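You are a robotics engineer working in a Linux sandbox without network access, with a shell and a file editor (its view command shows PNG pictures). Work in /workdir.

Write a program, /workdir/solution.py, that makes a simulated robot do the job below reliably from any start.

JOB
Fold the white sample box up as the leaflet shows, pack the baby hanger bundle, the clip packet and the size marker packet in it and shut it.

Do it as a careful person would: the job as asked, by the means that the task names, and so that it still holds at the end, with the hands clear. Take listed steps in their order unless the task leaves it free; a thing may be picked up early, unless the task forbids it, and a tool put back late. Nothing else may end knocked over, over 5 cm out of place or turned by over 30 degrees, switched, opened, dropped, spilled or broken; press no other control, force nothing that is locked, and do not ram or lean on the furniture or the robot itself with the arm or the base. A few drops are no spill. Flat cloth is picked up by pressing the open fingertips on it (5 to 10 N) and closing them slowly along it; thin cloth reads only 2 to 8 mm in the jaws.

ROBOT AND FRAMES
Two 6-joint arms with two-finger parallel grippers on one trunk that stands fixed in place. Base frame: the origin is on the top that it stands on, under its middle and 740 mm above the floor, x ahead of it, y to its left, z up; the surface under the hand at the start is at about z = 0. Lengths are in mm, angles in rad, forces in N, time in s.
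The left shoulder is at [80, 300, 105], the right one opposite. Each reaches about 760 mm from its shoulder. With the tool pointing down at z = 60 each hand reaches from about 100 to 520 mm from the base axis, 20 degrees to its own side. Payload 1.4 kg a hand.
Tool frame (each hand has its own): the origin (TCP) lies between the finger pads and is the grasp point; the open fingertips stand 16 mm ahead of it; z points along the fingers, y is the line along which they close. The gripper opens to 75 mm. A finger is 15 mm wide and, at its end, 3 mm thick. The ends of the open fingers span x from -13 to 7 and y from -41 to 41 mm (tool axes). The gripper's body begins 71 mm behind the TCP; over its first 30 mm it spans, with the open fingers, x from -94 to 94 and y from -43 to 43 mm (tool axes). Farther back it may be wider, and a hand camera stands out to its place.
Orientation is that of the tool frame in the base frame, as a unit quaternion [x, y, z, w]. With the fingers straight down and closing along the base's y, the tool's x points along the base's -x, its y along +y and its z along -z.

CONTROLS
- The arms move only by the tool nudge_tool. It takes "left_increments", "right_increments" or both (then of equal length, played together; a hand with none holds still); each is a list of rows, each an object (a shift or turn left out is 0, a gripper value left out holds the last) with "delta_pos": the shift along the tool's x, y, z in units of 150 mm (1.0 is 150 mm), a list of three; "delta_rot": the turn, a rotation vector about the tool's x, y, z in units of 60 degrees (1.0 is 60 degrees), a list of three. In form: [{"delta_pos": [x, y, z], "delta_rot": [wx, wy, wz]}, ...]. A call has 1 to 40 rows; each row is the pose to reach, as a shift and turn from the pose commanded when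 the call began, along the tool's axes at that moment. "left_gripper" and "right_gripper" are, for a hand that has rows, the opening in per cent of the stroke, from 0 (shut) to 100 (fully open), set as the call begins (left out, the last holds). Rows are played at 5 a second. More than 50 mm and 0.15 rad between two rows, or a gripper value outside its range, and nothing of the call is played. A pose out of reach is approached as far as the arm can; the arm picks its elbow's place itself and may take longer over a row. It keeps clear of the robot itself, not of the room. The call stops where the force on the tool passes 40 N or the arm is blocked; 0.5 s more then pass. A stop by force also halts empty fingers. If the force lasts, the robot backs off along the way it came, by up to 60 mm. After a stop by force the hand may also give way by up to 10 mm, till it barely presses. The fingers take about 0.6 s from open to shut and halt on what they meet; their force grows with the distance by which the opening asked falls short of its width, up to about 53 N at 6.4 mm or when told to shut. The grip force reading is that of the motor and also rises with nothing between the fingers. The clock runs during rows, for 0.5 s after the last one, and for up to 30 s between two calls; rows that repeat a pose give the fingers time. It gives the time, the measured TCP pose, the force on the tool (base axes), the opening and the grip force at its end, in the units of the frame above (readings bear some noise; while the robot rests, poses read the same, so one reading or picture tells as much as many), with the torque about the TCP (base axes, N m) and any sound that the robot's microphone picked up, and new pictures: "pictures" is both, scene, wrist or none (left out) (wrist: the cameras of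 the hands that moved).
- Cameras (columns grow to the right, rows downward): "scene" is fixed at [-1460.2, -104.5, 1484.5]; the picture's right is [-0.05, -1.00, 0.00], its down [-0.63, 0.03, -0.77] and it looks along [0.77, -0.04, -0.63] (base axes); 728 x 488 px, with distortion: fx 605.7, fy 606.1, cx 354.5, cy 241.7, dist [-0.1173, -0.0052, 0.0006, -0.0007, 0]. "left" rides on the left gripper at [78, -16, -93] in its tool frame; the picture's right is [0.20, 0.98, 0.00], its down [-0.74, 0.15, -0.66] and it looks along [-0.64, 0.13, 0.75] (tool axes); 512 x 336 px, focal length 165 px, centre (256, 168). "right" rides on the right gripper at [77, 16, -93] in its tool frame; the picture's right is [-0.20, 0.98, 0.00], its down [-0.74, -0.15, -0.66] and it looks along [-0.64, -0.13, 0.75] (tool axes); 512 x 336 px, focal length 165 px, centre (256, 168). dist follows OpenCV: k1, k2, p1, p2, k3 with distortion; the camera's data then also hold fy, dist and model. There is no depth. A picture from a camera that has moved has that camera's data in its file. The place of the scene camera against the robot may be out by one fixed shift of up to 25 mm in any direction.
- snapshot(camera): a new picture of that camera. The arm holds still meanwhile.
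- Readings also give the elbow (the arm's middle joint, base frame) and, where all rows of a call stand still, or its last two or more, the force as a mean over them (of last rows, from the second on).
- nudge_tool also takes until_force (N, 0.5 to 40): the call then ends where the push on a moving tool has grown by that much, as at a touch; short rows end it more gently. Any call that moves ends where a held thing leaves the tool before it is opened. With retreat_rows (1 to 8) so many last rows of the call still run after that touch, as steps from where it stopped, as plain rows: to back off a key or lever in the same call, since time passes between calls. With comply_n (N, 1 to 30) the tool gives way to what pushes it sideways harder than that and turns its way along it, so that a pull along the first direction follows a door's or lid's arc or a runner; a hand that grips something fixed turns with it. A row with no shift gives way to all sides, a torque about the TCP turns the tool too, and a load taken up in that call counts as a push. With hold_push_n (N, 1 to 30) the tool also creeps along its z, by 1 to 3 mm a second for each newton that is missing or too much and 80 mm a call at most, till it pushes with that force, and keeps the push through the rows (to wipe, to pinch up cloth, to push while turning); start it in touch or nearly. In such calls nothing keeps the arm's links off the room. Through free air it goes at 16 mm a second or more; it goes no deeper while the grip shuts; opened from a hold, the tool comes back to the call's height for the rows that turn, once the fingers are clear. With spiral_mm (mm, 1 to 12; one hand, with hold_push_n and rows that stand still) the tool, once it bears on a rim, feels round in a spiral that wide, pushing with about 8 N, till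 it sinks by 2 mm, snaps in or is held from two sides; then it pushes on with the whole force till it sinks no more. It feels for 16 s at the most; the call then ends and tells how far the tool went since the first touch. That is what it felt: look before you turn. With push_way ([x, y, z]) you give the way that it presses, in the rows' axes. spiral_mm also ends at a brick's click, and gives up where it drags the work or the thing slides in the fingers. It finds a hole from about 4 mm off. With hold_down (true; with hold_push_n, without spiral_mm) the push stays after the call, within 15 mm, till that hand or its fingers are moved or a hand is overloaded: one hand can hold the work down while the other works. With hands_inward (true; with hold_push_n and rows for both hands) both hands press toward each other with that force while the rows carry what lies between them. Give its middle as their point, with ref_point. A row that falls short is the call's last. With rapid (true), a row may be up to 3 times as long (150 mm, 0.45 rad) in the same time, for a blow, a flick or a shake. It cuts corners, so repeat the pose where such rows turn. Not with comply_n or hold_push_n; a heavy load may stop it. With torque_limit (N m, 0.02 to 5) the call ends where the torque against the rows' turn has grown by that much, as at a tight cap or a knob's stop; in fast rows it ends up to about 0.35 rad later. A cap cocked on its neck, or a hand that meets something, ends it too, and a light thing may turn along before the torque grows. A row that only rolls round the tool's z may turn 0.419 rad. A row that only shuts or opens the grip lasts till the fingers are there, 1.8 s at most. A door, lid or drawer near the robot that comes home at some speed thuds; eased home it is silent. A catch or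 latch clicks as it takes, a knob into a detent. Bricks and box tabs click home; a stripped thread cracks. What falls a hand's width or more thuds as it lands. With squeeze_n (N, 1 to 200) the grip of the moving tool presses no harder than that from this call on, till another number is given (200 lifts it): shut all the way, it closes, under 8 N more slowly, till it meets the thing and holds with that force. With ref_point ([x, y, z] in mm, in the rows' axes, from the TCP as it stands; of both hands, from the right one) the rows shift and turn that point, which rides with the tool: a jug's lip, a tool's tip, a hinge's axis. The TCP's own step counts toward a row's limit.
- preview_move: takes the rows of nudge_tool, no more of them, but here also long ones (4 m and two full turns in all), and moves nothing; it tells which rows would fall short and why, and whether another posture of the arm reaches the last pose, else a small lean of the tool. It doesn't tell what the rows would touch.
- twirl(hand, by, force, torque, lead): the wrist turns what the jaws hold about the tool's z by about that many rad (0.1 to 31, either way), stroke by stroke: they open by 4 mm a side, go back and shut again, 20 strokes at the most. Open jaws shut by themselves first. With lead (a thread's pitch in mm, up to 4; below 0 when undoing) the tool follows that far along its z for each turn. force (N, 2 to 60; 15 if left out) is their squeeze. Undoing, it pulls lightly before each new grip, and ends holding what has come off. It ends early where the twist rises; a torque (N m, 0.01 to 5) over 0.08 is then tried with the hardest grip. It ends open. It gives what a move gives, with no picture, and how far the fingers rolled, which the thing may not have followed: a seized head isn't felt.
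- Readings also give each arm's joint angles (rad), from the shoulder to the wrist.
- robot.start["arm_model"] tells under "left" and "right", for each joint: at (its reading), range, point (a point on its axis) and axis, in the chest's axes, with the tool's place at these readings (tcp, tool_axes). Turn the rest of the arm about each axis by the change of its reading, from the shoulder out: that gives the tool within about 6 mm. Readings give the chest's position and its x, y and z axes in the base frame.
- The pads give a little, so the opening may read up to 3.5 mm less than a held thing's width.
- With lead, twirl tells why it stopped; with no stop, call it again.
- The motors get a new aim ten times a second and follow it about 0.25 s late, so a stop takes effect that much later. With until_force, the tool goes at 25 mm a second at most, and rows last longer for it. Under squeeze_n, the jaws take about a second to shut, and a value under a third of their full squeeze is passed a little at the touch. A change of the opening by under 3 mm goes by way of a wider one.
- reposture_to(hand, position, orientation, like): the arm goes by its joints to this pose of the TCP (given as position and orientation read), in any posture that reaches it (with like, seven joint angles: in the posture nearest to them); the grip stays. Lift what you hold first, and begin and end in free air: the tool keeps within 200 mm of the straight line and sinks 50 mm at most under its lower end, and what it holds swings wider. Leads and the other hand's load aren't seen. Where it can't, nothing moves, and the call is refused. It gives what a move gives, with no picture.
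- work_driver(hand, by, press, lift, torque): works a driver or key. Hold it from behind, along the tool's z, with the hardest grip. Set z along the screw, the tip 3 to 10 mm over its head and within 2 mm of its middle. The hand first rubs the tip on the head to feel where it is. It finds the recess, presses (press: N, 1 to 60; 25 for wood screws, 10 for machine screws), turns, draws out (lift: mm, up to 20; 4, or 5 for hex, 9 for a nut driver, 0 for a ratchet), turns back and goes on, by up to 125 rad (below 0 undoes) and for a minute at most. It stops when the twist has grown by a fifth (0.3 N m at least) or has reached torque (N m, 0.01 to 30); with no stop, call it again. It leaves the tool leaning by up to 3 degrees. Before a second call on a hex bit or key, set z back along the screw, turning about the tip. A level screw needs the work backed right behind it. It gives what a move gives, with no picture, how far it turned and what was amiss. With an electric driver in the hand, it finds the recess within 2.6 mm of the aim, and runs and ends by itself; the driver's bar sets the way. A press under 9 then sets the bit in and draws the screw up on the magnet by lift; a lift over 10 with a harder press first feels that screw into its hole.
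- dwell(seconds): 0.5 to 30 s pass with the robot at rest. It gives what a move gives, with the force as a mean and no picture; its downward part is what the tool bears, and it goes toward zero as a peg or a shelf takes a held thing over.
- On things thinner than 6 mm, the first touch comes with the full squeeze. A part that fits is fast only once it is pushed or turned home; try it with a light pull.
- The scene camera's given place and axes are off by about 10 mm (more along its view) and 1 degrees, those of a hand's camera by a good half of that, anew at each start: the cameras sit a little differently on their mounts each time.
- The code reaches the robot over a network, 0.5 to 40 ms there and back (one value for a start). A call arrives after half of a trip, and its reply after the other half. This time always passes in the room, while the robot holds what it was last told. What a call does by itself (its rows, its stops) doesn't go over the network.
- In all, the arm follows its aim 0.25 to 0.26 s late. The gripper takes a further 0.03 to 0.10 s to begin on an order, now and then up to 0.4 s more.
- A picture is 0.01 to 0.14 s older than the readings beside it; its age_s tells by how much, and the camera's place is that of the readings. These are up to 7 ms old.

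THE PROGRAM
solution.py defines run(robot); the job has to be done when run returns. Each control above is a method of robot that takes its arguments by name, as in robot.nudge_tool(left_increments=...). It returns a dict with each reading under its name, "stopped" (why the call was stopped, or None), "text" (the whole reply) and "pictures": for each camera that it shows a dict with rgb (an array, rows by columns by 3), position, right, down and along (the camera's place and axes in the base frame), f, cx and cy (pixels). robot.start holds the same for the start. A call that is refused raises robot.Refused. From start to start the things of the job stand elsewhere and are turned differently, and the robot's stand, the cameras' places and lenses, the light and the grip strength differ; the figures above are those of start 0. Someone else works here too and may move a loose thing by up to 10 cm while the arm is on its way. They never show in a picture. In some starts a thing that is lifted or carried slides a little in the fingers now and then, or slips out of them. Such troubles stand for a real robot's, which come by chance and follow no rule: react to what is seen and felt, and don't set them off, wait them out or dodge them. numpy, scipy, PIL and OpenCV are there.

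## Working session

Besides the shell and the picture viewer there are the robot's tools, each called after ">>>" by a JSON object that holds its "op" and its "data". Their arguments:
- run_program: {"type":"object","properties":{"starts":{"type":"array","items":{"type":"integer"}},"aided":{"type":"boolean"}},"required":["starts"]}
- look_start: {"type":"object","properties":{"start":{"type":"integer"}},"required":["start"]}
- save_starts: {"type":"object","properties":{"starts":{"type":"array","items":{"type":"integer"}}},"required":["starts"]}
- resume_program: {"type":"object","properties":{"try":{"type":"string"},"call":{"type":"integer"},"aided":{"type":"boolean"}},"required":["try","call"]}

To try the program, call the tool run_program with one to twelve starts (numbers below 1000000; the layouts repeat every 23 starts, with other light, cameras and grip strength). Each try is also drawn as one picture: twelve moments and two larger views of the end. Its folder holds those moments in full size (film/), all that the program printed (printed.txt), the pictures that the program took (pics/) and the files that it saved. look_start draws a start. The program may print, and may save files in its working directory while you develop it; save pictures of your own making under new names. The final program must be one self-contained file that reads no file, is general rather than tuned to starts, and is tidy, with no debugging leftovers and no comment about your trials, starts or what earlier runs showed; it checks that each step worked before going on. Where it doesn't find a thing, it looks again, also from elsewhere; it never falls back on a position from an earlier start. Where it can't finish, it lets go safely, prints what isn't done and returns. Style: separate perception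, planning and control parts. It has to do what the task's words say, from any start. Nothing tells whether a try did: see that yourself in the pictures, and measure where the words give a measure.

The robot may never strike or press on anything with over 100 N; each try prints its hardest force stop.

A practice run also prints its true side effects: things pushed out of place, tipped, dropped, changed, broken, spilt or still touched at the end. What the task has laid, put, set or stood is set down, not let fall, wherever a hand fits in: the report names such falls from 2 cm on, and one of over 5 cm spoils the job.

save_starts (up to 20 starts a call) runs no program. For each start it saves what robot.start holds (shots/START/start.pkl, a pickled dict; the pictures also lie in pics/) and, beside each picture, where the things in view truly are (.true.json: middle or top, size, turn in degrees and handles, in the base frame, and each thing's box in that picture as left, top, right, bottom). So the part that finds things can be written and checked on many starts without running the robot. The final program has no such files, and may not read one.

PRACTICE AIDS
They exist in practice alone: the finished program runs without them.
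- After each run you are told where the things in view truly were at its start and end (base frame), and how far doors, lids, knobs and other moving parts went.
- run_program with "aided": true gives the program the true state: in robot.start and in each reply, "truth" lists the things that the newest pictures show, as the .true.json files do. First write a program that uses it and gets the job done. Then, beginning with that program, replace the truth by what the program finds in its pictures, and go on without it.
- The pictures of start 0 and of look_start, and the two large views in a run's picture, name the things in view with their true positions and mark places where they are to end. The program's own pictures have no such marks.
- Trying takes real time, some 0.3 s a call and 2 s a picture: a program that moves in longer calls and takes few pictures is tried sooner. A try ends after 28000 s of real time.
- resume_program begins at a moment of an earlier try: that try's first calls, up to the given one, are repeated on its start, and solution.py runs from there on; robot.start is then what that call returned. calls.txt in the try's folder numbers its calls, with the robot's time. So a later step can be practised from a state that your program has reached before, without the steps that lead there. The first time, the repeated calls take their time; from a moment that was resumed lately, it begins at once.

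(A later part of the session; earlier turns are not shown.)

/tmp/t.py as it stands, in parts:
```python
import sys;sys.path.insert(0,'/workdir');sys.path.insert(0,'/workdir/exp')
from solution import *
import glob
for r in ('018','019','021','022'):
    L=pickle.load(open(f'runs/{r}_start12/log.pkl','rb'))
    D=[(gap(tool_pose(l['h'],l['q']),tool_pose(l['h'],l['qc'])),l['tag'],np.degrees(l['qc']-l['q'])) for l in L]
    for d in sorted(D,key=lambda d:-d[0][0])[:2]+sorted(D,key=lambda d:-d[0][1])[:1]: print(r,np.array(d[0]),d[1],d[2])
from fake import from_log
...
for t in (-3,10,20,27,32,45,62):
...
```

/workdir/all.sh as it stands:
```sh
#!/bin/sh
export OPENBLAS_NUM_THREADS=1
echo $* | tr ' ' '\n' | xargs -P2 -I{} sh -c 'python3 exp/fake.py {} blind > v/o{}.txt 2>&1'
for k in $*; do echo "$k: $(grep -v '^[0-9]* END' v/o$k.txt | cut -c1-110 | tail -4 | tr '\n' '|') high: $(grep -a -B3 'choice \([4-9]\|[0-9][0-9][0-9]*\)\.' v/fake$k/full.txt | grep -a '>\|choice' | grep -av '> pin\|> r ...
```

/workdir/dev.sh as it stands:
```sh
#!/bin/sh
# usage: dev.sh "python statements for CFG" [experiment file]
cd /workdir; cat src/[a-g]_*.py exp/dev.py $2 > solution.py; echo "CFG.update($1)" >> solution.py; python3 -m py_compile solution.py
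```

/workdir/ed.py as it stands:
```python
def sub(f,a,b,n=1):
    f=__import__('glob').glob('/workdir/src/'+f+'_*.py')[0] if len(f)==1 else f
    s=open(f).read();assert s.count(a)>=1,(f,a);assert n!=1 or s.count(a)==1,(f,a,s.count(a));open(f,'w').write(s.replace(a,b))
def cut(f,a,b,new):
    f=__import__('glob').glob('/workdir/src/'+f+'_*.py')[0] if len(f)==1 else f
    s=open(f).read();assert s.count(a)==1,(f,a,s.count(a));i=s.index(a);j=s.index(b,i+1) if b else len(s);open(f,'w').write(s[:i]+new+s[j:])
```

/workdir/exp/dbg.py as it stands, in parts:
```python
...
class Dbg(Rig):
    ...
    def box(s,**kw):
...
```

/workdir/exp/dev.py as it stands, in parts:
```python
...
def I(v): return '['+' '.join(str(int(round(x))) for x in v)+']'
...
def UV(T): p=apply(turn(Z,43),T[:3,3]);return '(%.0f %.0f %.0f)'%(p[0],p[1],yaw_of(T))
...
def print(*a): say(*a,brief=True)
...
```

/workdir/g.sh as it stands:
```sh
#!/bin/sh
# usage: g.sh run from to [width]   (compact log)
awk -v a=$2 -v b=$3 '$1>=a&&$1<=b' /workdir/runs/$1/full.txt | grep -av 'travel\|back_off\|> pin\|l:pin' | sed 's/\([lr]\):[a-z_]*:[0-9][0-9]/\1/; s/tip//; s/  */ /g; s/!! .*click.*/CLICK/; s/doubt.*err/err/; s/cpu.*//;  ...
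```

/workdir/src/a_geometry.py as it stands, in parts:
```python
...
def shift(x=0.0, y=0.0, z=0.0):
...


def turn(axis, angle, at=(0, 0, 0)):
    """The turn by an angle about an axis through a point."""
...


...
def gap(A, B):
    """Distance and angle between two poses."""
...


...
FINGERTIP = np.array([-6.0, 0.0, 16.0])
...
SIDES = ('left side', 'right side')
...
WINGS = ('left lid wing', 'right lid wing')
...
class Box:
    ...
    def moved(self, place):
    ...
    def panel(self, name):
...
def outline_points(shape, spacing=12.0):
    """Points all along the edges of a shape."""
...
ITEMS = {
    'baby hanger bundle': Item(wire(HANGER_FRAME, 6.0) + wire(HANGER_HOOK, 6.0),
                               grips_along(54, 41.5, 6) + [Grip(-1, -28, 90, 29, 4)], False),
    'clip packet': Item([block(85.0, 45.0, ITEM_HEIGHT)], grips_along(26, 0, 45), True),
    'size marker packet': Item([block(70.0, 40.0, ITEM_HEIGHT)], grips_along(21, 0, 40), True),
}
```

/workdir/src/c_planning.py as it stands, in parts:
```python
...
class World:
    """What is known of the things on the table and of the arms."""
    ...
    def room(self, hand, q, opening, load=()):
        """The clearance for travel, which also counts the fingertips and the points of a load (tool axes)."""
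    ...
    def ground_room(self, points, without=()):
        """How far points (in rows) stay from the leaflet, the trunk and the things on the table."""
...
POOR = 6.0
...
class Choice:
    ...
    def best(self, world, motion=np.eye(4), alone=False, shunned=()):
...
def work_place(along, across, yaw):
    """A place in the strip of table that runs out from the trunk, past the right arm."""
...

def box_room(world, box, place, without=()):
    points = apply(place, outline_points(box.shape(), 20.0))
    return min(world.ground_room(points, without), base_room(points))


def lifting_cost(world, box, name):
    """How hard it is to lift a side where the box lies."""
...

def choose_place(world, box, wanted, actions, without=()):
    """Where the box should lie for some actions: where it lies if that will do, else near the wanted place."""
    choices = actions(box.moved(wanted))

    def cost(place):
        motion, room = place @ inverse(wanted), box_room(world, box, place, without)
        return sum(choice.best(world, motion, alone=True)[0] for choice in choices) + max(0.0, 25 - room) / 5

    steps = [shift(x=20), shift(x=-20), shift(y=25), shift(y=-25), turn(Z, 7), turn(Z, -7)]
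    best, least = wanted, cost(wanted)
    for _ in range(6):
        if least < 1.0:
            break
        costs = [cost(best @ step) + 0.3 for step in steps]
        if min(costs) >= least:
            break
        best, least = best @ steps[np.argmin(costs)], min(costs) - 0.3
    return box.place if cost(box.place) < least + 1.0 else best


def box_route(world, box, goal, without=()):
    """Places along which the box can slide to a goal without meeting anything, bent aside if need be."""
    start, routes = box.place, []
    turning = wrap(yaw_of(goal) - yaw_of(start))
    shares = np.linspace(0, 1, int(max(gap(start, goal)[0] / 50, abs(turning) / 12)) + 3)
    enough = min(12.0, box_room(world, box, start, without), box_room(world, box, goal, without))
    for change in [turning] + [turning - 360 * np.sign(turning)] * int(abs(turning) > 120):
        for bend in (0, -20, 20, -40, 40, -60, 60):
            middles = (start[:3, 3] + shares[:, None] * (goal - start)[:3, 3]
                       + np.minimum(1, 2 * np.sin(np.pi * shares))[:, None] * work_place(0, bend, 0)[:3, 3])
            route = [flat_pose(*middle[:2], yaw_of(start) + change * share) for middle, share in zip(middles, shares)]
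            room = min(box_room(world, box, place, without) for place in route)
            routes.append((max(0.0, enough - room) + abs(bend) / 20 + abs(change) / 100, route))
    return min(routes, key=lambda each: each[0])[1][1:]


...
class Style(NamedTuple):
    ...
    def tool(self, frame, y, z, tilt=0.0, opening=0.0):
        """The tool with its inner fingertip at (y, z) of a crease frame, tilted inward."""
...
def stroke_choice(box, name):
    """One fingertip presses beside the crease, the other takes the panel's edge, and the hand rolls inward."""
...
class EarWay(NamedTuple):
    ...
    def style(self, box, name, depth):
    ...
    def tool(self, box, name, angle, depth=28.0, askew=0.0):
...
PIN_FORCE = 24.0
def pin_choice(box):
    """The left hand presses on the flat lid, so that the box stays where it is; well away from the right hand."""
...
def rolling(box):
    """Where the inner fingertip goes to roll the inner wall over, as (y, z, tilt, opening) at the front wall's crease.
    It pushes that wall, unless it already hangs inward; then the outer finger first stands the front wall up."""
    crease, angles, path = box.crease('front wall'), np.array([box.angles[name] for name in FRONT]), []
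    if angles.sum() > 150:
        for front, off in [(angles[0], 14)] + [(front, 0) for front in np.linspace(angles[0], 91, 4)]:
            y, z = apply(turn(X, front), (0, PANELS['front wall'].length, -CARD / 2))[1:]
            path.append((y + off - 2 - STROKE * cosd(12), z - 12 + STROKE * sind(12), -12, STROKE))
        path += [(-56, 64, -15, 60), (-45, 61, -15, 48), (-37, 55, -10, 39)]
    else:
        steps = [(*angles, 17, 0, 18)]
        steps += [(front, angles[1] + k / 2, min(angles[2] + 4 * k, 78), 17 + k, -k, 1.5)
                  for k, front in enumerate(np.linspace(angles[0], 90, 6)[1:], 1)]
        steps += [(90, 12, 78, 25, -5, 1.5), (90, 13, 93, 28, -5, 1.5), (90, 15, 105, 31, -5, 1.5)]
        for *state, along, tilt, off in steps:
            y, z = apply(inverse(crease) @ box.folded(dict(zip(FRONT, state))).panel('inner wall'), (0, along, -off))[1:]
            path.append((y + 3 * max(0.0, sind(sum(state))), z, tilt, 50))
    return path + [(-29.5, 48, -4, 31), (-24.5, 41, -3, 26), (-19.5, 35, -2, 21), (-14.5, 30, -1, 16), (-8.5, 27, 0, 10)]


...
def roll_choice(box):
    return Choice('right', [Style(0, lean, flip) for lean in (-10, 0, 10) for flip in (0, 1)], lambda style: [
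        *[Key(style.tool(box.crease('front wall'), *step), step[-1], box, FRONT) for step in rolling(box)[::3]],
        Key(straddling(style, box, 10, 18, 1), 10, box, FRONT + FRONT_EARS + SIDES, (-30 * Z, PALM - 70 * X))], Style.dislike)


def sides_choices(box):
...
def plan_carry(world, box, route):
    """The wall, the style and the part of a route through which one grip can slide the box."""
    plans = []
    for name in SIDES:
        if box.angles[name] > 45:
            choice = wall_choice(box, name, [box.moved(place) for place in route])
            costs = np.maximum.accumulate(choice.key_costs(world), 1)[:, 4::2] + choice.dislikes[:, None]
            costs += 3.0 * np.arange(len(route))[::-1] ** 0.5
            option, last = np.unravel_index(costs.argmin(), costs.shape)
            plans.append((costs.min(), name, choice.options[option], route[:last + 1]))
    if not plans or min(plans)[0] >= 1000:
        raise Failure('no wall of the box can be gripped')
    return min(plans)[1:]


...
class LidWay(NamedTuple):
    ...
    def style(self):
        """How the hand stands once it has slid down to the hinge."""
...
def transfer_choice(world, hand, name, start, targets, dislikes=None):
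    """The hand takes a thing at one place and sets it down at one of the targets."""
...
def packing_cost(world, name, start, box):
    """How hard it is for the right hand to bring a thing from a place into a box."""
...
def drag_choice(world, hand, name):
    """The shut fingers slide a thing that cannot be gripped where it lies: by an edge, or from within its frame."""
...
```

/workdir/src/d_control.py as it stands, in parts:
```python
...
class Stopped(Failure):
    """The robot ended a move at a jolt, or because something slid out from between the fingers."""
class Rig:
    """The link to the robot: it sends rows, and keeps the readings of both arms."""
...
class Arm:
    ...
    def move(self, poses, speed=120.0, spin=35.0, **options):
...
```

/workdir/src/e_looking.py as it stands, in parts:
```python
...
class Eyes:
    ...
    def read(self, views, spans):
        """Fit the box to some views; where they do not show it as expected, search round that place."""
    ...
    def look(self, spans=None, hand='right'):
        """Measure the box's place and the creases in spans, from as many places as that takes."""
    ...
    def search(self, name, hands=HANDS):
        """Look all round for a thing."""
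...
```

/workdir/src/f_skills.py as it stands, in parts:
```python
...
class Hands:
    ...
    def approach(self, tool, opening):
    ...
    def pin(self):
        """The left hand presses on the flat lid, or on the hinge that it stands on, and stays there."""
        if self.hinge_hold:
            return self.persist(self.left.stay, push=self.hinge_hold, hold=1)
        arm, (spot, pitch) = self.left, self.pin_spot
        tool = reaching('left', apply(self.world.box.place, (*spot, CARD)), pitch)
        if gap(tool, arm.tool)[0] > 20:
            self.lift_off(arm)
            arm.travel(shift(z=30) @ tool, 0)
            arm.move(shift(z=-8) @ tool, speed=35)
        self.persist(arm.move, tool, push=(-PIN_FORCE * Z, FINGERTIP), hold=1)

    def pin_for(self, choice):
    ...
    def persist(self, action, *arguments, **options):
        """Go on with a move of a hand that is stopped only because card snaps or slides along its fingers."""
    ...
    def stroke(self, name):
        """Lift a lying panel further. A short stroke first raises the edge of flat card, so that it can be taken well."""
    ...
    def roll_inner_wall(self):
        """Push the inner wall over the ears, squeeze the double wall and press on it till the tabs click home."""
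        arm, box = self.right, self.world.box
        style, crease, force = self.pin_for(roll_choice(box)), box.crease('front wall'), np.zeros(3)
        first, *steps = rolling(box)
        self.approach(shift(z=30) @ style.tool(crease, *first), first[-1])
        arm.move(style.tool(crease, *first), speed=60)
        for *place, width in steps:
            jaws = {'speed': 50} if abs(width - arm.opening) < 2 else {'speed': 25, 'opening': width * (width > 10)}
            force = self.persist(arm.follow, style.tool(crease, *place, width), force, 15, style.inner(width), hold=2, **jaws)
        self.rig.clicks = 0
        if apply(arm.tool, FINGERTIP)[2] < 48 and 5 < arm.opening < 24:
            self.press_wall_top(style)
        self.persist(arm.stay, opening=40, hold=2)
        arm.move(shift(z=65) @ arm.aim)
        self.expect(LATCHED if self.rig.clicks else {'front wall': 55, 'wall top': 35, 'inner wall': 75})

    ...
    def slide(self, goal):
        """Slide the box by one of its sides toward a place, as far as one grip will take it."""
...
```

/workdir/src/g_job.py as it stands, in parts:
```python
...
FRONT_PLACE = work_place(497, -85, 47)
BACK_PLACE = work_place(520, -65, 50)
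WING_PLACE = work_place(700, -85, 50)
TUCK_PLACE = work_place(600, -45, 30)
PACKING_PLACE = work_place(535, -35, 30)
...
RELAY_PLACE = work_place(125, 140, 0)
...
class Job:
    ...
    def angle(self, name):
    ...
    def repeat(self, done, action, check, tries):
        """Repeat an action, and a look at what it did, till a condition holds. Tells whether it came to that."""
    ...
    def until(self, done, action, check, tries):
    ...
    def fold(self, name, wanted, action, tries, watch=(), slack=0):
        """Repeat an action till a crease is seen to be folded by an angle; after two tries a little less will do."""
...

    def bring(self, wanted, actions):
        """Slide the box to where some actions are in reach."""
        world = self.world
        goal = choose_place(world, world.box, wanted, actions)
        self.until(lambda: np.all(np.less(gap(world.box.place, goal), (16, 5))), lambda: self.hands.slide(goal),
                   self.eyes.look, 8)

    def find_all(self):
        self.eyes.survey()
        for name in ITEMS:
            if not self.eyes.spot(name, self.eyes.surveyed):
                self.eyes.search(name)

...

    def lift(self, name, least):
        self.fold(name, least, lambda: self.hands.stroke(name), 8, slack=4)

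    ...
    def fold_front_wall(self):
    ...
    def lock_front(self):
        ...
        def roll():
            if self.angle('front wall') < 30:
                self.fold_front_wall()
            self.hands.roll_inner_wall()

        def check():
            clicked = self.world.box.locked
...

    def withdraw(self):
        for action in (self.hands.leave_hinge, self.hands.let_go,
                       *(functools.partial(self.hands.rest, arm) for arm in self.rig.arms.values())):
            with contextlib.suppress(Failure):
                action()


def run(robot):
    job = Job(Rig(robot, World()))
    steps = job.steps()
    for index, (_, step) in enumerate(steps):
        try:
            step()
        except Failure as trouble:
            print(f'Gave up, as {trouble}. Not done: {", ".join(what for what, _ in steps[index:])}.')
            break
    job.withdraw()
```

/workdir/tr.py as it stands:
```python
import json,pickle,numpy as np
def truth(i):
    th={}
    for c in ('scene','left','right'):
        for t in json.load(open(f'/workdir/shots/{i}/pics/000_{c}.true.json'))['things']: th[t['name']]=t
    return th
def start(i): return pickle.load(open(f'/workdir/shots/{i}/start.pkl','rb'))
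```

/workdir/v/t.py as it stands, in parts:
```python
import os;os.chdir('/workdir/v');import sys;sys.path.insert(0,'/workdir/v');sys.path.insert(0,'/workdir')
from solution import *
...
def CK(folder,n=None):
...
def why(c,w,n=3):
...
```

```bash
cd /workdir && cat > v/e.py <<'E'
import sys;sys.path.insert(0,'/workdir')
from ed import *
sub('c','''    return path + [(-29.5''','''    above = tuple(np.add(path[0], (0, 30 if angles.sum() > 150 else 14, 0, 0)))
    return [above] + path + [(-29.5''')
sub('c','rolling(box)[::3]','rolling(box)[::2]')
sub('f','''        first, *steps = rolling(box)
        self.approach(shift(z=30) @ style.tool(crease, *first), first[-1])''','''        above, first, *steps = rolling(box)
        self.approach(style.tool(crease, *above), above[-1])''')
sub('f','''        self.persist(arm.move, tool, push=(-PIN_FORCE * Z, FINGERTIP), hold=1)
''','''        for share in (1, 1, 0.85, 0.85, 0.7, 0.7, 0.55):
            with contextlib.suppress(Stopped):
                return arm.move(tool, push=(-share * PIN_FORCE * Z, FINGERTIP), hold=1)
        raise Stopped('the left hand cannot pin the box')
''')
sub('g','''                self.fold_front_wall()
            self.hands.roll_inner_wall()''','''                self.fold_front_wall()
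            if roll_choice(self.world.box).best(self.world, alone=True)[0] > POOR / 2:
                self.bring(FRONT_PLACE, lambda box: [roll_choice(box), pin_choice(box)])
            self.hands.roll_inner_wall()''')
for a,b in (('box, place, without=())','box, place)'),('world.ground_room(points, without)','world.ground_room(points)'),('actions, without=())','actions)'),('goal, without=())','goal)')): sub('c',a,b)
sub('c','place, without)','place)',2);sub('c','start, without)','start)');sub('c','goal, without)','goal)')
E
python3 v/e.py; ./dev.sh "last=12"; cat v/h.py - > v/t.py <<'E'
import re
w,ck=CK('073_start90',915);name='baby hanger bundle'
why(transfer_choice(w,'left',name,w.items[name],[RELAY_PLACE@turn(Z,a) for a in range(0,360,30)]),w,1);print(packing_cost(w,name,w.items[name],w.box),drag_choice(w,'left',name).best(w)[0])
def stepn(d,k): return int(re.search(r'(\d+) == %d '%k,open(f'/workdir/runs/{d}/full.txt',errors='ignore').read()).group(1))
for d in ('073_start73','073_start79','073_start84'):
    w,ck=CK(d,stepn(d,8));print(d,'leaflet',UV(w.leaflet));w.items={}
    for u,yaw in ((680,50),(700,50),(700,43),(720,50)):
        row=[]
        for v in (-85,-65,-45,-25):
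            b=w.box.moved(work_place(u,v,yaw))
            row.append(I([10*min(99,c(b,n).best(w,alone=True)[0]) for n in WINGS for c in (stroke_choice,wing_choice)]))
        print(' W',u,yaw,*row)
    w,ck=CK(d,stepn(d,2));w.items={}
    for u,yaw in ((497,47),(480,47)):
        row=[]
        for v in (-85,-70,-55):
            b=w.box.moved(work_place(u,v,yaw))
            row.append(I([10*min(99,c.best(w,alone=True)[0]) for c in sides_choices(b)]+[box_room(w,b,b.place)]))
        print(' S',u,yaw,*row)
E
OPENBLAS_NUM_THREADS=1 python3 v/t.py; for d in runs/073_*; do echo $d $(grep -a " leaflet (" $d/full.txt | tail -1 | cut -d' ' -f3-5) $(grep -a "== \|> slide\|> stroke" $d/full.txt | awk '/==/{printf "|%s ",$3} /slide/{printf "%s,%s,%s ",$4,$5,$6} /stroke/{printf "%s%s ",substr($4,1,1),substr($5,1,1)}'); done
```

```text
(Grip(x=-1, y=-28, yaw=90, width=29, dislike=4), Style(along=0, lean=0, flip=1), 4) cost [0.  0.1 0.  0. ] margin [18. 37. 18. 35.]
    q [-67. -13. 123.  70.   0. -15.] clear [107, 29, 48, 29] own [ 25.  12. 119. 119.]
63.21289375289356 15.554322436904103
073_start73 leaflet (417 253 -45)
 W 680 50 [5 0 7 4] [6 1 8 6] [6 1 8 10] [6 1 10 127]
 W 700 50 [5 0 7 3] [5 0 7 4] [5 0 7 4] [6 1 9 117]
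 W 700 43 [6 1 8 9] [6 2 8 17] [6 3 12 159] [6 3 81 309]
 W 720 50 [5 0 7 3] [5 0 7 4] [6 1 8 4] [6 1 9 114]
 S 497 47 [6 8 57 3 3 63] [6 8 67 4 2 49] [6 8 79 7 2 35]
 S 480 47 [5 8 64 3 4 52] [6 8 76 4 2 49] [6 8 90 7 2 35]
073_start79 leaflet (454 213 -46)
 W 680 50 [5 0 5 2] [5 0 7 113] [5 1 67 198] [5 1 113 343]
 W 700 50 [4 0 5 2] [4 0 6 71] [5 0 66 189] [5 0 111 333]
 W 700 43 [5 1 10 137] [5 1 76 254] [5 1 136 429] [5 3 293 665]
 W 720 50 [4 0 6 3] [5 0 6 29] [5 0 65 182] [5 0 112 323]
 S 497 47 [5 6 15 13 2 22] [5 14 64 134 2 8] [5 77 75 207 2 -6]
 S 480 47 [5 6 61 14 2 23] [5 15 73 141 2 9] [5 78 85 224 2 -5]
073_start84 leaflet (511 316 -45)
 W 680 50 [4 0 5 2] [4 0 6 4] [4 1 6 5] [5 1 6 8]
 W 700 50 [4 0 5 3] [4 0 5 3] [4 0 5 3] [4 0 6 3]
 W 700 43 [4 1 6 7] [5 1 6 8] [5 1 6 9] [5 3 6 11]
 W 720 50 [4 0 5 2] [4 0 5 3] [4 0 6 3] [4 0 6 3]
 S 497 47 [4 6 14 2 2 69] [4 6 63 3 2 69] [4 6 74 4 2 69]
 S 480 47 [4 6 60 2 2 52] [4 6 71 2 2 52] [4 6 84 4 2 52]
runs/073_start69 leaflet (522 229 |0 |1 |2 ls ls (497,-85,47) rs rs |3 (472,-85,47) (472,-85,47) (472,-85,47) (472,-85,47) (472,-85,47) (472,-85,47) (472,-85,47) (472,-85,47) iw iw iw |4 |5 |6 |7 (518,-25,50) |8 (700,-85,50) rl rl ll ll |9 (642,-79,30) t t |10 |11 |12 (435,-35,20)
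runs/073_start71 leaflet (542 287 |0 |1 |2 ls ls (497,-85,47) rs rs |3 iw iw |4 |5 |6 |7 (549,-44,36) |8 (700,-85,50) rl rl ll ll |9 (600,-45,30) t t |10 |11 |12 (425,11,27)
runs/073_start73 leaflet (417 253 |0 |1 |2 ls ls (522,-85,47) rs rs |3 (472,-85,47) iw iw iw |4 |5 |6 |7 (544,-44,50) |8 (700,-85,50) rl rl ll ll ll ll ll ll ll ll
runs/073_start75 leaflet (413 253 |0 |1 |2 ls ls ls (497,-85,47) rs rs |3 iw iw iw |4 |5 |6 |7 (518,-25,50) |8 (700,-85,50) rl rl ll ll |9 (594,-64,30) t t |10 |11 |12 (412,-26,27)
runs/073_start76 leaflet (384 204 |0 |1 |2 rs rs ls ls |3 iw iw |4 |5 |6
runs/073_start78 leaflet (391 320 |0 |1 |2 rs rs rs (497,-85,47) ls ls |3 iw iw iw |4 |5 |6 |7 (523,-25,43) |8 (700,-85,50) rl rl ll ll |9 (600,-45,30) t t |10 |11 |12 (412,-26,27) (412,-26,27)
runs/073_start79 leaflet (454 213 |0 |1 |2 rs rs (497,-105,47) ls ls |3 iw iw iw |4 |5 |6 |7 (570,-62,50) |8 (700,-85,50) rl rl ll ll |9 (588,-83,30) t t t t t t |10 (556,-59,37) |11 |12 (435,-35,27)
runs/073_start81 leaflet (516 297 |0 |1 |2 ls ls (497,-85,47) rs rs |3 iw iw iw |4 |5 |6 |7 (545,-64,36) |8 (700,-85,50) rl rl ll ll |9 (624,-52,30) t t |10 |11 |12 (442,-16,27)
runs/073_start82 leaflet (453 270 |0 |1 |2 ls ls (497,-85,47) rs rs |3 iw iw iw |4 |5 |6 |7 (544,-44,50) |8 (700,-85,50) rl rl ll ll |9 (666,-86,30) t t t t |10 (556,-59,37) |11 |12 (426,-53,20)
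runs/073_start84 leaflet (511 316 |0 |1 |2 rs rs (497,-85,47) ls ls |3 iw iw iw |4 |5 |6 |7 (549,-44,36) |8 (700,-85,50) rl rl ll ll ll ll ll |9 (600,-45,30) t t |10 |11 |12 (418,-8,27)
runs/073_start86 leaflet (459 227 |0 |1 |2 ls ls (497,-85,47) rs rs |3 iw iw |4 |5 |6 |7 (545,-67,43) |8 (700,-85,50) rl rl ll ll |9 (600,-45,37) t t |10 |11 |12 (405,-45,27)
runs/073_start90 leaflet (439 299 |0 |1 |2 rs rs (497,-85,47) ls ls ls |3 iw iw iw |4 |5 |6 |7 (543,-27,43) |8 (700,-85,50) rl rl ll ll ll ll ll ll |9 (600,-45,30) t t |10 |11 |12 (435,-35,20)
```

```bash
cd /workdir && ./g.sh 073_start69 1 2000 130 | awk '/== 3/{f=1} f' | head -34; cat v/h.py - > v/t.py <<'E'
import re
def stepn(d,k): return int(re.search(r'(\d+) == %d '%k,open(f'/workdir/runs/{d}/full.txt',errors='ignore').read()).group(1))
for d in ('073_start79','073_start82','073_start84','073_start69'):
    w,ck=CK(d,stepn(d,9));print(d,'leaflet',UV(w.leaflet),[UV(x) for x in w.items.values()])
    for yaw in (30,38):
      for u in (600,630,660,690):
        row=[]
        for v in (-105,-85,-65,-45,-25):
            b=w.box.moved(work_place(u,v,yaw))
            row.append('%3d/%3d'%(10*min(99,stroke_choice(b,'tuck').best(w,alone=True)[0]),box_room(w,b,b.place)))
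        print(' T',u,yaw,*row)
E
OPENBLAS_NUM_THREADS=1 python3 v/t.py
```

```text
231 == 3 crease the inner wall t402
231 > slide (472 -85 47)
231 > rest left
235 r99 [-110 5 34] e[1 3 -1]1d F[-1 0 2] g35.8 
236 r46 [-112 2 34] e[2 1 -2]0d F[0 0 5] g2.0 (500 -88 47) ls=88
237 r08 [-111 4 38] e[2 -13 2]3d F[-2 -6 6] g2.0 (490 -84 47) t3 bw=3 lbe=-15
238 r10 [-111 13 34] e[3 -5 -2]2d F[-2 -2 2] g28.1 (490 -84 47) bw=-0 lbe=-13
239 r11 [-112 16 86] e[3 -2 -2]1d F[2 0 -2] g28.1 
241 read [241] agree 0.86/112 err(-0.6 1.1 -0.2) 
244 read [241, 244] agree 0.90/246 err(-0.3 0.8 -0.3) 
244 > slide (472 -85 47)
244 > rest left
248 r99 [-111 2 35] e[0 0 -1]0d F[0 -1 2] g36.0 
249 r46 [-112 0 34] e[0 -1 -1]0d F[0 -1 5] g2.1 
250 r08 [-112 2 39] e[0 -14 3]3d F[2 -7 4] g2.1 (489 -84 47) t3 bw=2 ls=90
251 r10 [-112 11 36] e[0 -6 0]2d F[1 -4 1] g28.1 (490 -85 47) bw=-0 ls=88
252 r11 [-111 15 86] e[0 -2 -1]1d F[1 1 -2] g28.1 
254 read [254] agree 0.88/109 err(-0.4 2.2 -0.3) rs86+3 
257 read [254, 257] agree 0.90/246 err(0.3 0.9 -0.2) 
257 > slide (472 -85 47)
257 > rest left
261 r99 [-110 1 36] e[1 -1 0]0d F[1 0 1] g35.6 
262 r46 [-112 -1 35] e[1 -2 -1]1d F[1 -2 4] g1.9 (489 -83 47) ls=89
263 r08 [-112 1 40] e[3 -14 4]3d F[2 -8 5] g1.9 (488 -82 47) t3 bw=3
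264 r10 [-111 8 36] e[3 -7 0]2d F[1 -4 0] g28.2 (489 -82 47) bw=-0 ls=88
265 r11 [-111 14 88] e[3 -3 0]1d F[1 0 -4] g28.2 
267 read [267] agree 0.85/111 err(0.0 1.4 -0.0) 
270 read [267, 270] agree 0.88/299 err(0.0 -0.5 -0.3) 
270 > slide (472 -85 47)
270 > rest left
274 r99 [-112 1 34] e[0 1 -1]1d F[0 0 2] g36.2 
275 r46 [-111 -1 33] e[0 -1 -2]1d F[0 0 4] g2.3 ls=90
276 r08 [-112 3 39] e[1 -14 3]3d F[1 -8 4] g2.3 (489 -83 47) t3 bw=3
277 r10 [-113 10 35] e[0 -6 -1]2d F[0 -3 1] g28.2 (489 -83 47) bw=-0 ls=88
073_start79 leaflet (454 213 -46) ['(63 283 177)', '(402 410 93)', '(149 195 30)']
 T 600 30  82/ 23  64/ 11   8/ -7   5/-25   5/-44
 T 630 30  75/ 28  15/  9   5/ -8   5/-27   5/-46
 T 660 30  62/ 26  10/  8   5/-10   5/-29   6/-47
 T 690 30  17/ 25   6/  6   5/-12   6/-30   6/-49
 T 600 38 245/ -9 226/  3 131/ 20  74/ 13  10/ -5
 T 630 38 240/ 18 180/ 26  89/ 30  65/ 11   8/ -6
 T 660 38 201/ 47 142/ 47  84/ 28  60/ 10   7/ -8
 T 690 38  89/ 64  66/ 45  74/ 27  12/  8   5/-10
073_start82 leaflet (453 270 -30) ['(59 170 66)', '(18 362 -53)', '(149 257 60)']
 T 600 30  71/ 24  56/ 16   8/  0   5/-16   5/-29
 T 630 30  17/ 39  18/ 21   5/  3   5/-14   5/-32
 T 660 30   7/ 46   8/ 28   5/  9   5/ -8   5/-26
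 T 690 30   5/ 52   6/ 34   5/ 16   5/ -1   6/-19
 T 600 38 163/ -8 148/  4 103/ 21  55/ 20  11/  2
 T 630 38 170/ 18 110/ 27  79/ 39   8/ 23  10/  5
 T 660 38 158/ 47  98/ 53  57/ 48   5/ 30   7/ 11
 T 690 38  98/ 77  67/ 72  65/ 54  18/ 36   5/ 18
073_start84 leaflet (511 316 -45) ['(55 215 -97)', '(181 435 56)', '(172 247 90)']
 T 600 30  76/ 23  64/ 42   7/ 62   4/ 70   4/ 51
 T 630 30  65/ 39  18/ 55   5/ 72   4/ 69   5/ 50
 T 660 30  53/ 61  10/ 74   4/ 86   5/ 68   5/ 49
 T 690 30   9/ 87   5/ 97   5/ 85   5/ 66   5/ 48
 T 600 38 243/ -9 176/  3 111/ 20  63/ 39  10/ 58
 T 630 38 249/ 18 126/ 26  83/ 38  55/ 53   9/ 70
 T 660 38 173/ 47  95/ 53  59/ 62  51/ 74   7/ 88
 T 690 38  87/ 77  61/ 81  69/ 88  13/ 98   5/ 87
073_start69 leaflet (522 229 -48) ['(50 185 105)', '(325 416 88)', '(146 227 62)']
 T 600 30  97/ 25  65/ 35  12/ 16   3/ -1   3/-18
 T 630 30  77/ 40  59/ 33   7/ 14   3/ -4   3/-22
 T 660 30  58/ 49  20/ 30   3/ 12   3/ -6   4/-25
 T 690 30  10/ 46   9/ 28   3/  9   4/ -9   4/-27
 T 600 38 246/ -8 183/  4 105/ 21  68/ 38  27/ 19
 T 630 38 251/ 18 172/ 27 108/ 39  59/ 35  19/ 16
 T 660 38 193/ 48 158/ 53  73/ 51  53/ 33  12/ 14
 T 690 38 121/ 77  81/ 67  56/ 49  64/ 30   7/ 12
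```

```bash
cd /workdir && cat > v/e.py <<'E'
import sys;sys.path.insert(0,'/workdir')
from ed import *
sub('g','work_place(700, -85, 50)','work_place(700, -45, 50)')
sub('g','work_place(600, -45, 30)','work_place(640, -52, 30)')
cut('g','    def bring(self','    def find_all','''    def slide_to(self, goal):
        """After three slides a place a little farther off will do."""
        def within(*slack):
            return lambda: np.all(np.less(gap(self.world.box.place, goal), slack))

        self.repeat(within(16, 5), lambda: self.hands.slide(goal), self.eyes.look, 3)
        self.until(within(35, 9), lambda: self.hands.slide(goal), self.eyes.look, 5)

    def bring(self, wanted, actions):
        """Slide the box to where some actions are in reach."""
        self.slide_to(choose_place(self.world, self.world.box, wanted, actions))

''')
cut('g','    def lift(self','        for name in SIDES:\n            self.fold(name, 84','''    def loosen(self, name):
        """Tells whether a few strokes get a lying panel off the table."""
        return self.repeat(lambda: self.angle(name) > 12, lambda: self.hands.stroke(name), lambda: self.eyes.look({name: 60}), 3)

    def lift(self, name, least):
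        """A panel that stays flat may lie too near the table's edge for the outer fingertip."""
        if not self.loosen(name) and max(map(self.angle, SIDES)) > 45:
            self.slide_to(inward_place(self.world, self.world.box, name))
        self.fold(name, least, lambda: self.hands.stroke(name), 7, slack=4)

    def fold_sides(self):
        """Lift a side that is in reach, so that the box can be slid by it to where the rest is in reach."""
        names = sorted(SIDES, key=lambda name: lifting_cost(self.world, self.world.box, name))
        self.lift(next(filter(self.loosen, names), names[0]), 48)
        self.bring(FRONT_PLACE, sides_choices)
        for name in sorted(SIDES, key=self.angle):
            self.lift(name, 48)
''')
sub('c','''def box_route(''','''def inward_place(world, box, name):
    """The place of the box with a panel moved toward the middle of the table's strip, as far as there is room."""
    across = work_place(0, 1, 0)[:3, 3]
    places = [shift(*-np.sign(box.panel(name)[:3, 3] @ across) * step * across) @ box.place for step in (34, 27, 20)]
    return next((place for place in places if box_room(world, box, place) > 5), box.place)


def box_route(''')
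cut('g','    def withdraw',None,'''    def withdraw(self):
        for action in (self.hands.leave_hinge, self.hands.let_go,
                       *(functools.partial(self.hands.rest, arm) for arm in self.rig.arms.values())):
            with contextlib.suppress(Failure):
                action()


def run(robot):
    job = Job(Rig(robot, World()))
    steps = job.steps()
    for index, (_, step) in enumerate(steps):
        try:
            step()
        except (Failure, ArithmeticError, LookupError, ValueError) as trouble:
            print(f'Gave up, as {trouble}. Not done: {", ".join(what for what, _ in steps[index:])}.')
            break
    job.withdraw()
''')
E
python3 v/e.py; ./dev.sh "last=12"; sed -n '121,200p' exp/dev.py | cut -c1-220; ./all.sh 4 7 21 10
```

```text
    job=D.job=Job(Rig(Proxy(robot),World()))
    if ck:
        set_state(job.world,ck['world']);D.step=ck['step'];D.G=ck['G'];D.home=ck['home'];job.eyes.surveyed=[load_view(D.home,n) for n in ck['surveyed']]
        for h,a in job.rig.arms.items():
            for k in('goal','lead','give','command','trim'): setattr(a,k,ck['arms'][h][k])
        job.rig.wait(.5)
    try:
        if 'experiment' in globals() and resumed: experiment(job)
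        else:
            if ck and job.world.box: job.eyes.look()
            for D.step,(what,step) in list(enumerate(job.steps()))[max(D.step,CFG['first']):(CFG.get('rlast',99) if resumed else CFG['last'])+1]:
                checkpoint('step');say('==',D.step,what,'t%.0f'%D.clock)
                try: step()
                except Failure as e:
                    if D.step not in(10,11): raise
                    say('FAIL step',D.step,repr(e),brief=True)
            D.step+=1
        checkpoint('end');job.withdraw() if D.step>12 else 0;say('END',{AB(n):round(t['now']) for n,t in D.th.items() if 'now' in t} if D.step>12 else '',brief=True)
    except Exception as e:
        say('FAIL step',D.step,repr(e),[(f.name,f.lineno) for f in traceback.extract_tb(e.__traceback__) if f.name not in('_','<lambda>')][1:],brief=True);say(traceback.format_exc())
    pickle.dump(D.log,open('log.pkl','wb'))
    import resource
    say('sim %.0f real %.0f cpu %.0f mem %.0f'%(D.clock,time.time()-t0,time.process_time(),resource.getrusage(0).ru_maxrss/1024),brief=True)
    _print('\n'.join([l[:130] for l in D.brief if 'BAD' not in l][-4:]))
@patch(Hands,'hinge_gap')
def _(old,s,style):
    r=old(s,style);say('   hinge gap %.1f'%r);return r
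@patch(Hands,'bear_lid')
def _(old,s,*a,**k):
    r=old(s,*a,**k)
    if D.step==12 and s.world.box.swing>130: say('     ff',r[1:])
    return r
4: 256 FAIL step 8 NameError("name 'item' is not defined") [('fold_wings', 3012), ('make_room', 2945), ('until', |256 sim 481 real 43 cpu 37 mem 102| high: transfer right size:5.8; 
7: 260 FAIL step 8 NameError("name 'item' is not defined") [('fold_wings', 3012), ('make_room', 2945), ('until', |260 sim 489 real 48 cpu 42 mem 132| high: 
21: 8 FAIL step 1 NameError("name 'item' is not defined") [('make_room', 2945), ('until', 2880), ('repeat', 2873),|8 sim 15 real 6 cpu 6 mem 104| high: 
10: 256 FAIL step 8 NameError("name 'item' is not defined") [('fold_wings', 3012), ('make_room', 2945), ('until', |256 sim 478 real 33 cpu 31 mem 102| high: 
```

```bash
cd /workdir && python3 -c "
from ed import *
sub('f','outline_points(item.shape, 40.0)','outline_points(ITEMS[name].shape, 40.0)')"; ./dev.sh "last=12"; cat src/[a-g]_*.py > v/final.py; python3 -m pyflakes v/final.py 2>&1 | head; cat > v/lint.py <<'E'
import ast,builtins,symtable,re
s=open('/workdir/v/final.py').read();t=symtable.symtable(s,'f','exec');G={x.get_name() for x in t.get_symbols() if x.is_assigned() or x.is_imported()}|set(dir(builtins))
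def walk(t):
    for x in t.get_symbols():
        if x.is_global() and x.is_referenced() and x.get_name() not in G: print('undefined',x.get_name(),t.get_name())
    for c in t.get_children(): walk(c)
walk(t)
tree=ast.parse(s)
for n in ast.walk(tree):
    if isinstance(n,ast.FunctionDef):
        loads={m.id for m in ast.walk(n) if isinstance(m,ast.Name) and isinstance(m.ctx,ast.Load)}
        st={m.id for m in ast.walk(n) if isinstance(m,ast.Name) and isinstance(m.ctx,ast.Store)}|{a.arg for a in n.args.args}
        u=st-loads-{'_','self'}
        if u: print('unused',n.name,u)
names={n.name for n in ast.walk(tree) if isinstance(n,(ast.FunctionDef,ast.ClassDef))}|(G-set(dir(builtins)))
print('once:',[n for n in names if len(re.findall(r'\b%s\b'%n,s))<2])
print('long:',[(i+1,len(l)) for i,l in enumerate(s.split('\n')) if len(l)>130])
E
python3 v/lint.py; ./all.sh 4 7 21 10 14 0
```

```text
python3.13: No module named pyflakes
once: ['run']
long: [(1546, 131), (1635, 131), (2295, 136)]
4: 465 trying again, as no free path for the left arm|518 sim 966 real 72 cpu 69 mem 182| high: transfer right size:5.8; raise_lid  :7.6; transfer left clip:5.0; 
7: 523 sim 958 real 67 cpu 64 mem 133| high: transfer right baby:5.3; 
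21: 456 trying again, as the baby hanger bundle is not in the hand|458 FAIL step 11 Failure('8 tries did not do it')|516 sim 912 real 104 cpu 97 mem 131| high: transfer left baby:4.2; transfer left baby:4.6; transfer left baby:4.6; transfer left baby:4.6; transfer left baby:4.7; transfer left baby:5.0; transfer left baby:5.0; transfer left baby:5.0; 
10: 520 sim 954 real 64 cpu 60 mem 120| high: transfer right baby:4.4; transfer left clip:4.8; 
14: 519 sim 947 real 54 cpu 53 mem 125| high: 
0: 519 sim 948 real 55 cpu 54 mem 124| high: 
```

```bash
cd /workdir && grep -n "width\|grip" exp/fake.py | cut -c1-220 | head -5; rm -rf bak/src74; cp -r src bak/src74
```

```text
49:                if h+'_gripper' in a:
50:                    g=a[h+'_gripper']*.75
54:                    s.r[h+'_grip_width']=g
```

>>> {"op": "run_program", "data": {"starts": [113,119,122,116,118,120,100,103,106,108,110,111], "aided": true}}

```text
start 113: the program ran to its end; ended at 1741 s after 1005 calls; force stops 1, the hardest at 40 N; side effects: none; picture: runs/074_start113/film.png
truly, at the start (base frame, mm): white sample box middle [300.0, -313.0, 2.0], turned 43.0 degrees; baby hanger bundle middle [110.0, 155.0, 8.0], turned 38.0 degrees; white sample box inside top [299.0, -312.0, 3.0], turned 43.0 degrees; clip packet middle [301.0, 288.0, 9.0], turned 57.0 degrees; size marker packet middle [507.0, -499.0, 9.0], turned 155.0 degrees; white sample box right side middle [403.0, -217.0, 2.0], turned to 0.0 degrees (shut 90.0, open 0.0); white sample box right front ear middle [483.0, -304.0, 2.0], turned to -0.0 degrees (shut 90.0, open 0.0); white sample box front wall middle [382.0, -402.0, 2.0], turned to -0.0 degrees (shut 90.0, open 0.0); white sample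 box wall top middle [404.0, -425.0, 2.0], turned to -0.0 degrees (shut 90.0, open 0.0); white sample box inner wall middle [426.0, -449.0, 2.0], turned to -0.0 degrees (shut 90.0, open 0.0); white sample box right back ear middle [323.0, -131.0, 2.0], turned to 0.0 degrees (shut 90.0, open 0.0); white sample box back wall middle [218.0, -225.0, 2.0], turned to -0.0 degrees (shut 90.0, open 0.0); leaflet middle [530.0, -84.0, 133.0], turned -47.0 degrees; white sample box left side middle [197.0, -409.0, 2.0], turned to 0.0 degrees (shut 90.0, open 0.0); white sample box left front ear middle [277.0, -495.0, 2.0], turned to -0.0 degrees (shut 90.0, open 0.0); white sample box left back ear middle [117.0, -323.0, 2.0], turned to 0.0 degrees (shut 90.0, open 0.0)
truly, at the end (base frame, mm): white sample box inside top [305.0, -323.0, 3.0], turned 15.0 degrees; clip packet middle [368.0, -340.0, 12.0], turned 103.0 degrees; size marker packet middle [260.0, -362.0, 12.0], turned 105.0 degrees; white sample box left side middle [198.0, -353.0, 31.0], turned to 89.7 degrees (shut 90.0, open 0.0); white sample box left lid wing middle [201.0, -349.0, 37.0], turned to 88.9 degrees (shut 90.0, open 0.0); white sample box wall top middle [328.0, -410.0, 60.0], turned to 86.4 degrees (shut 90.0, open 0.0); white sample box front wall middle [329.0, -413.0, 31.0], turned to 89.5 degrees (shut 90.0, open 0.0); white sample box lid flap middle [326.0, -402.0, 36.0], turned to 87.8 degrees (shut 90.0, open 0.0); white sample box inner wall middle [327.0, -406.0, 31.0], turned to 92.9 degrees (shut 90.0, open 0.0); white sample box lid middle [304.0, -318.0, 60.0], turned to 92.0 degrees (shut 90.0, open 0.0); white sample box right side middle [414.0, -296.0, 31.0], turned to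 89.5 degrees (shut 90.0, open 0.0)
truly, parts that move: white sample box right side turns from 90 (shut) to 0 (open) degrees: 0 at the start, 0 to 148.1 on the way, 89.5 at the end; white sample box right front ear turns from 90 (shut) to 0 (open) degrees: -0 at the start, -27.9 to 143.2 on the way, 89.6 at the end; white sample box front wall turns from 90 (shut) to 0 (open) degrees: -0 at the start, -0.2 to 90.5 on the way, 89.5 at the end; white sample box wall top turns from 90 (shut) to 0 (open) degrees: -0 at the start, -0.7 to 89.8 on the way, 86.4 at the end; white sample box inner wall turns from 90 (shut) to 0 (open) degrees: -0 at the start, -0 to 124.6 on the way, 92.9 at the end; white sample box right back ear turns from 90 (shut) to 0 (open) degrees: 0 at the start, -28.2 to 148.6 on the way, 89.5 at the end; white sample box back wall turns from 90 (shut) to 0 (open) degrees: -0 at the start, -4.2 to 90.4 on the way, 87.8 at the end; white sample box left side turns from 90 (shut) to 0 (open) degrees: 0 at the start, 0 to 148 on the way, 89.7 at the end
902 trying again, as the box is not where it was
915 trying again, as the box is not where it was
1005 END {'rs': 90, 'rfe': 90, 'fw': 90, 'wt': 86, 'iw': 93, 'rbe': 90, 'bw': 88, 'ls': 90, 'lfe': 90, 'lbe': 90, 'rlw': 88, 'l': 
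1005 sim 1741 real 2079 cpu 153 mem 267

start 119: the program ran to its end; ended at 1880 s after 1023 calls; force stops 0; side effects: none; picture: runs/074_start119/film.png
truly, at the start (base frame, mm): white sample box middle [302.0, -429.0, 2.0], turned 65.0 degrees; baby hanger bundle middle [265.0, 208.0, 8.0], turned 139.0 degrees; white sample box inside top [301.0, -429.0, 3.0], turned 65.0 degrees; clip packet middle [496.0, 152.0, 9.0], turned 27.0 degrees; size marker packet middle [603.0, -385.0, 9.0], turned -46.0 degrees; white sample box left side middle [242.0, -557.0, 2.0], turned to 0.0 degrees (shut 90.0, open 0.0); white sample box left back ear middle [136.0, -506.0, 2.0], turned to 0.0 degrees (shut 90.0, open 0.0); white sample box left front ear middle [349.0, -607.0, 2.0], turned to -0.0 degrees (shut 90.0, open 0.0); white sample box left lid wing middle [30.0, -444.0, 2.0], turned to 0.0 degrees (shut 90.0, open 0.0); white sample box back wall middle [193.0, -378.0, 2.0], turned to -0.0 degrees (shut 90.0, open 0.0); white sample box front wall middle [412.0, -481.0, 2.0], turned to -0.0 degrees (shut 90.0, open 0.0); white sample box wall top middle [441.0, -495.0, 2.0], turned to -0.0 degrees (shut 90.0, open 0.0); white sample box inner wall middle [470.0, -508.0, 2.0], turned to -0.0 degrees (shut 90.0, open 0.0); white sample box lid middle [89.0, -328.0, 2.0], turned to -0.0 degrees (shut 90.0, open 0.0); white sample box right side middle [362.0, -302.0, 2.0], turned to 0.0 degrees (shut 90.0, open 0.0); leaflet middle [469.0, -95.0, 133.0], turned -45.0 degrees
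truly, at the end (base frame, mm): clip packet middle [379.0, -316.0, 12.0], turned 113.0 degrees; size marker packet middle [278.0, -359.0, 12.0], turned -64.0 degrees; white sample box left side middle [216.0, -366.0, 31.0], turned to 89.6 degrees (shut 90.0, open 0.0); white sample box left lid wing middle [219.0, -360.0, 35.0], turned to 90.5 degrees (shut 90.0, open 0.0); white sample box wall top middle [355.0, -396.0, 60.0], turned to 85.2 degrees (shut 90.0, open 0.0); white sample box front wall middle [357.0, -399.0, 31.0], turned to 89.5 degrees (shut 90.0, open 0.0); white sample box inner wall middle [354.0, -393.0, 32.0], turned to 94.1 degrees (shut 90.0, open 0.0); white sample box lid flap middle [352.0, -389.0, 32.0], turned to 86.9 degrees (shut 90.0, open 0.0); white sample box lid middle [313.0, -310.0, 58.0], turned to 93.0 degrees (shut 90.0, open 0.0); white sample box back wall middle [276.0, -233.0, 31.0], turned to 87.9 degrees (shut 90.0, open 0.0); white sample box right lid wing middle [411.0, -266.0, 35.0], turned to 89.3 degrees (shut 90.0, open 0.0); white sample box right side middle [417.0, -268.0, 31.0], turned to 89.6 degrees (shut 90.0, open 0.0)
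truly, parts that move: white sample box left side turns from 90 (shut) to 0 (open) degrees: 0 at the start, 0 to 148.1 on the way, 89.6 at the end; white sample box left back ear turns from 90 (shut) to 0 (open) degrees: 0 at the start, -27.9 to 150.6 on the way, 89.5 at the end; white sample box left front ear turns from 90 (shut) to 0 (open) degrees: -0 at the start, -27.8 to 150.9 on the way, 89.6 at the end; white sample box left lid wing turns from 90 (shut) to 0 (open) degrees: 0 at the start, 0 to 158.2 on the way, 90.5 at the end; white sample box back wall turns from 90 (shut) to 0 (open) degrees: -0 at the start, -4.3 to 90.4 on the way, 87.9 at the end; white sample box front wall turns from 90 (shut) to 0 (open) degrees: -0 at the start, -0.3 to 90.5 on the way, 89.5 at the end; white sample box wall top turns from 90 (shut) to 0 (open) degrees: -0 at the start, -1 to 88.5 on the way, 85.2 at the end; white sample box inner wall turns from 90 (shut) to 0 (open) degrees: -0 at the start, -0 to 128.2 on the way, 94.1 at the end
1023 END {'ls': 90, 'lbe': 90, 'lfe': 90, 'llw': 90, 'bw': 88, 'fw': 90, 'wt': 85, 'iw': 94, 'l': 93, 'rs': 90, 't': 87, 'rbe': 90
1023 sim 1880 real 2164 cpu 188 mem 267

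start 122: the program ran to its end; ended at 1695 s after 933 calls; force stops 0; side effects: samples is still touched; samples back is still touched; picture: runs/074_start122/film.png
truly, at the start (base frame, mm): white sample box middle [316.0, -428.0, 2.0], turned 57.0 degrees; baby hanger bundle middle [148.0, 103.0, 8.0], turned -14.0 degrees; white sample box inside top [315.0, -427.0, 3.0], turned 57.0 degrees; clip packet middle [451.0, 177.0, 9.0], turned -97.0 degrees; size marker packet middle [534.0, -635.0, 9.0], turned 42.0 degrees; white sample box left back ear middle [141.0, -481.0, 2.0], turned to 0.0 degrees (shut 90.0, open 0.0); white sample box left side middle [239.0, -546.0, 2.0], turned to 0.0 degrees (shut 90.0, open 0.0); white sample box back wall middle [215.0, -362.0, 2.0], turned to -0.0 degrees (shut 90.0, open 0.0); white sample box left lid wing middle [44.0, -406.0, 2.0], turned to 0.0 degrees (shut 90.0, open 0.0); white sample box left front ear middle [338.0, -610.0, 2.0], turned to -0.0 degrees (shut 90.0, open 0.0); white sample box lid middle [118.0, -299.0, 2.0], turned to 0.0 degrees (shut 90.0, open 0.0); white sample box front wall middle [417.0, -494.0, 2.0], turned to -0.0 degrees (shut 90.0, open 0.0); white sample box wall top middle [444.0, -512.0, 2.0], turned to -0.0 degrees (shut 90.0, open 0.0); white sample box right back ear middle [294.0, -246.0, 2.0], turned to 0.0 degrees (shut 90.0, open 0.0); white sample box inner wall middle [471.0, -529.0, 2.0], turned to -0.0 degrees (shut 90.0, open 0.0); white sample box right side middle [393.0, -310.0, 2.0], turned to 0.0 degrees (shut 90.0, open 0.0)
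truly, at the end (base frame, mm): white sample box middle [298.0, -332.0, 2.0], turned 27.0 degrees; baby hanger bundle middle [148.0, 103.0, 8.0], turned -14.0 degrees; white sample box inside top [297.0, -330.0, 3.0], turned 27.0 degrees; white sample box back wall middle [244.0, -226.0, 12.0], turned to 20.4 degrees (shut 90.0, open 0.0); white sample box right back ear middle [330.0, -214.0, 31.0], turned to 86.7 degrees (shut 90.0, open 0.0); white sample box lid middle [193.0, -129.0, 49.0], turned to -2.3 degrees (shut 90.0, open 0.0); white sample box left back ear middle [184.0, -291.0, 31.0], turned to 87.9 degrees (shut 90.0, open 0.0); white sample box left lid wing middle [99.0, -182.0, 71.0], turned to 86.4 degrees (shut 90.0, open 0.0); white sample box lid flap middle [155.0, -55.0, 100.0], turned to 67.9 degrees (shut 90.0, open 0.0); white sample box right side middle [398.0, -280.0, 31.0], turned to 88.6 degrees (shut 90.0, open 0.0); white sample box left side middle [199.0, -383.0, 31.0], turned to 89.5 degrees (shut 90.0, open 0.0); white sample box right lid wing middle [291.0, -82.0, 71.0], turned to 87.1 degrees (shut 90.0, open 0.0); white sample box inner wall middle [337.0, -407.0, 32.0], turned to 101.8 degrees (shut 90.0, open 0.0); white sample box wall top middle [339.0, -410.0, 60.0], turned to 77.4 degrees (shut 90.0, open 0.0); white sample box front wall middle [341.0, -413.0, 31.0], turned to 89.7 degrees (shut 90.0, open 0.0); white sample box left front ear middle [266.0, -448.0, 31.0], turned to 89.6 degrees (shut 90.0, open 0.0)
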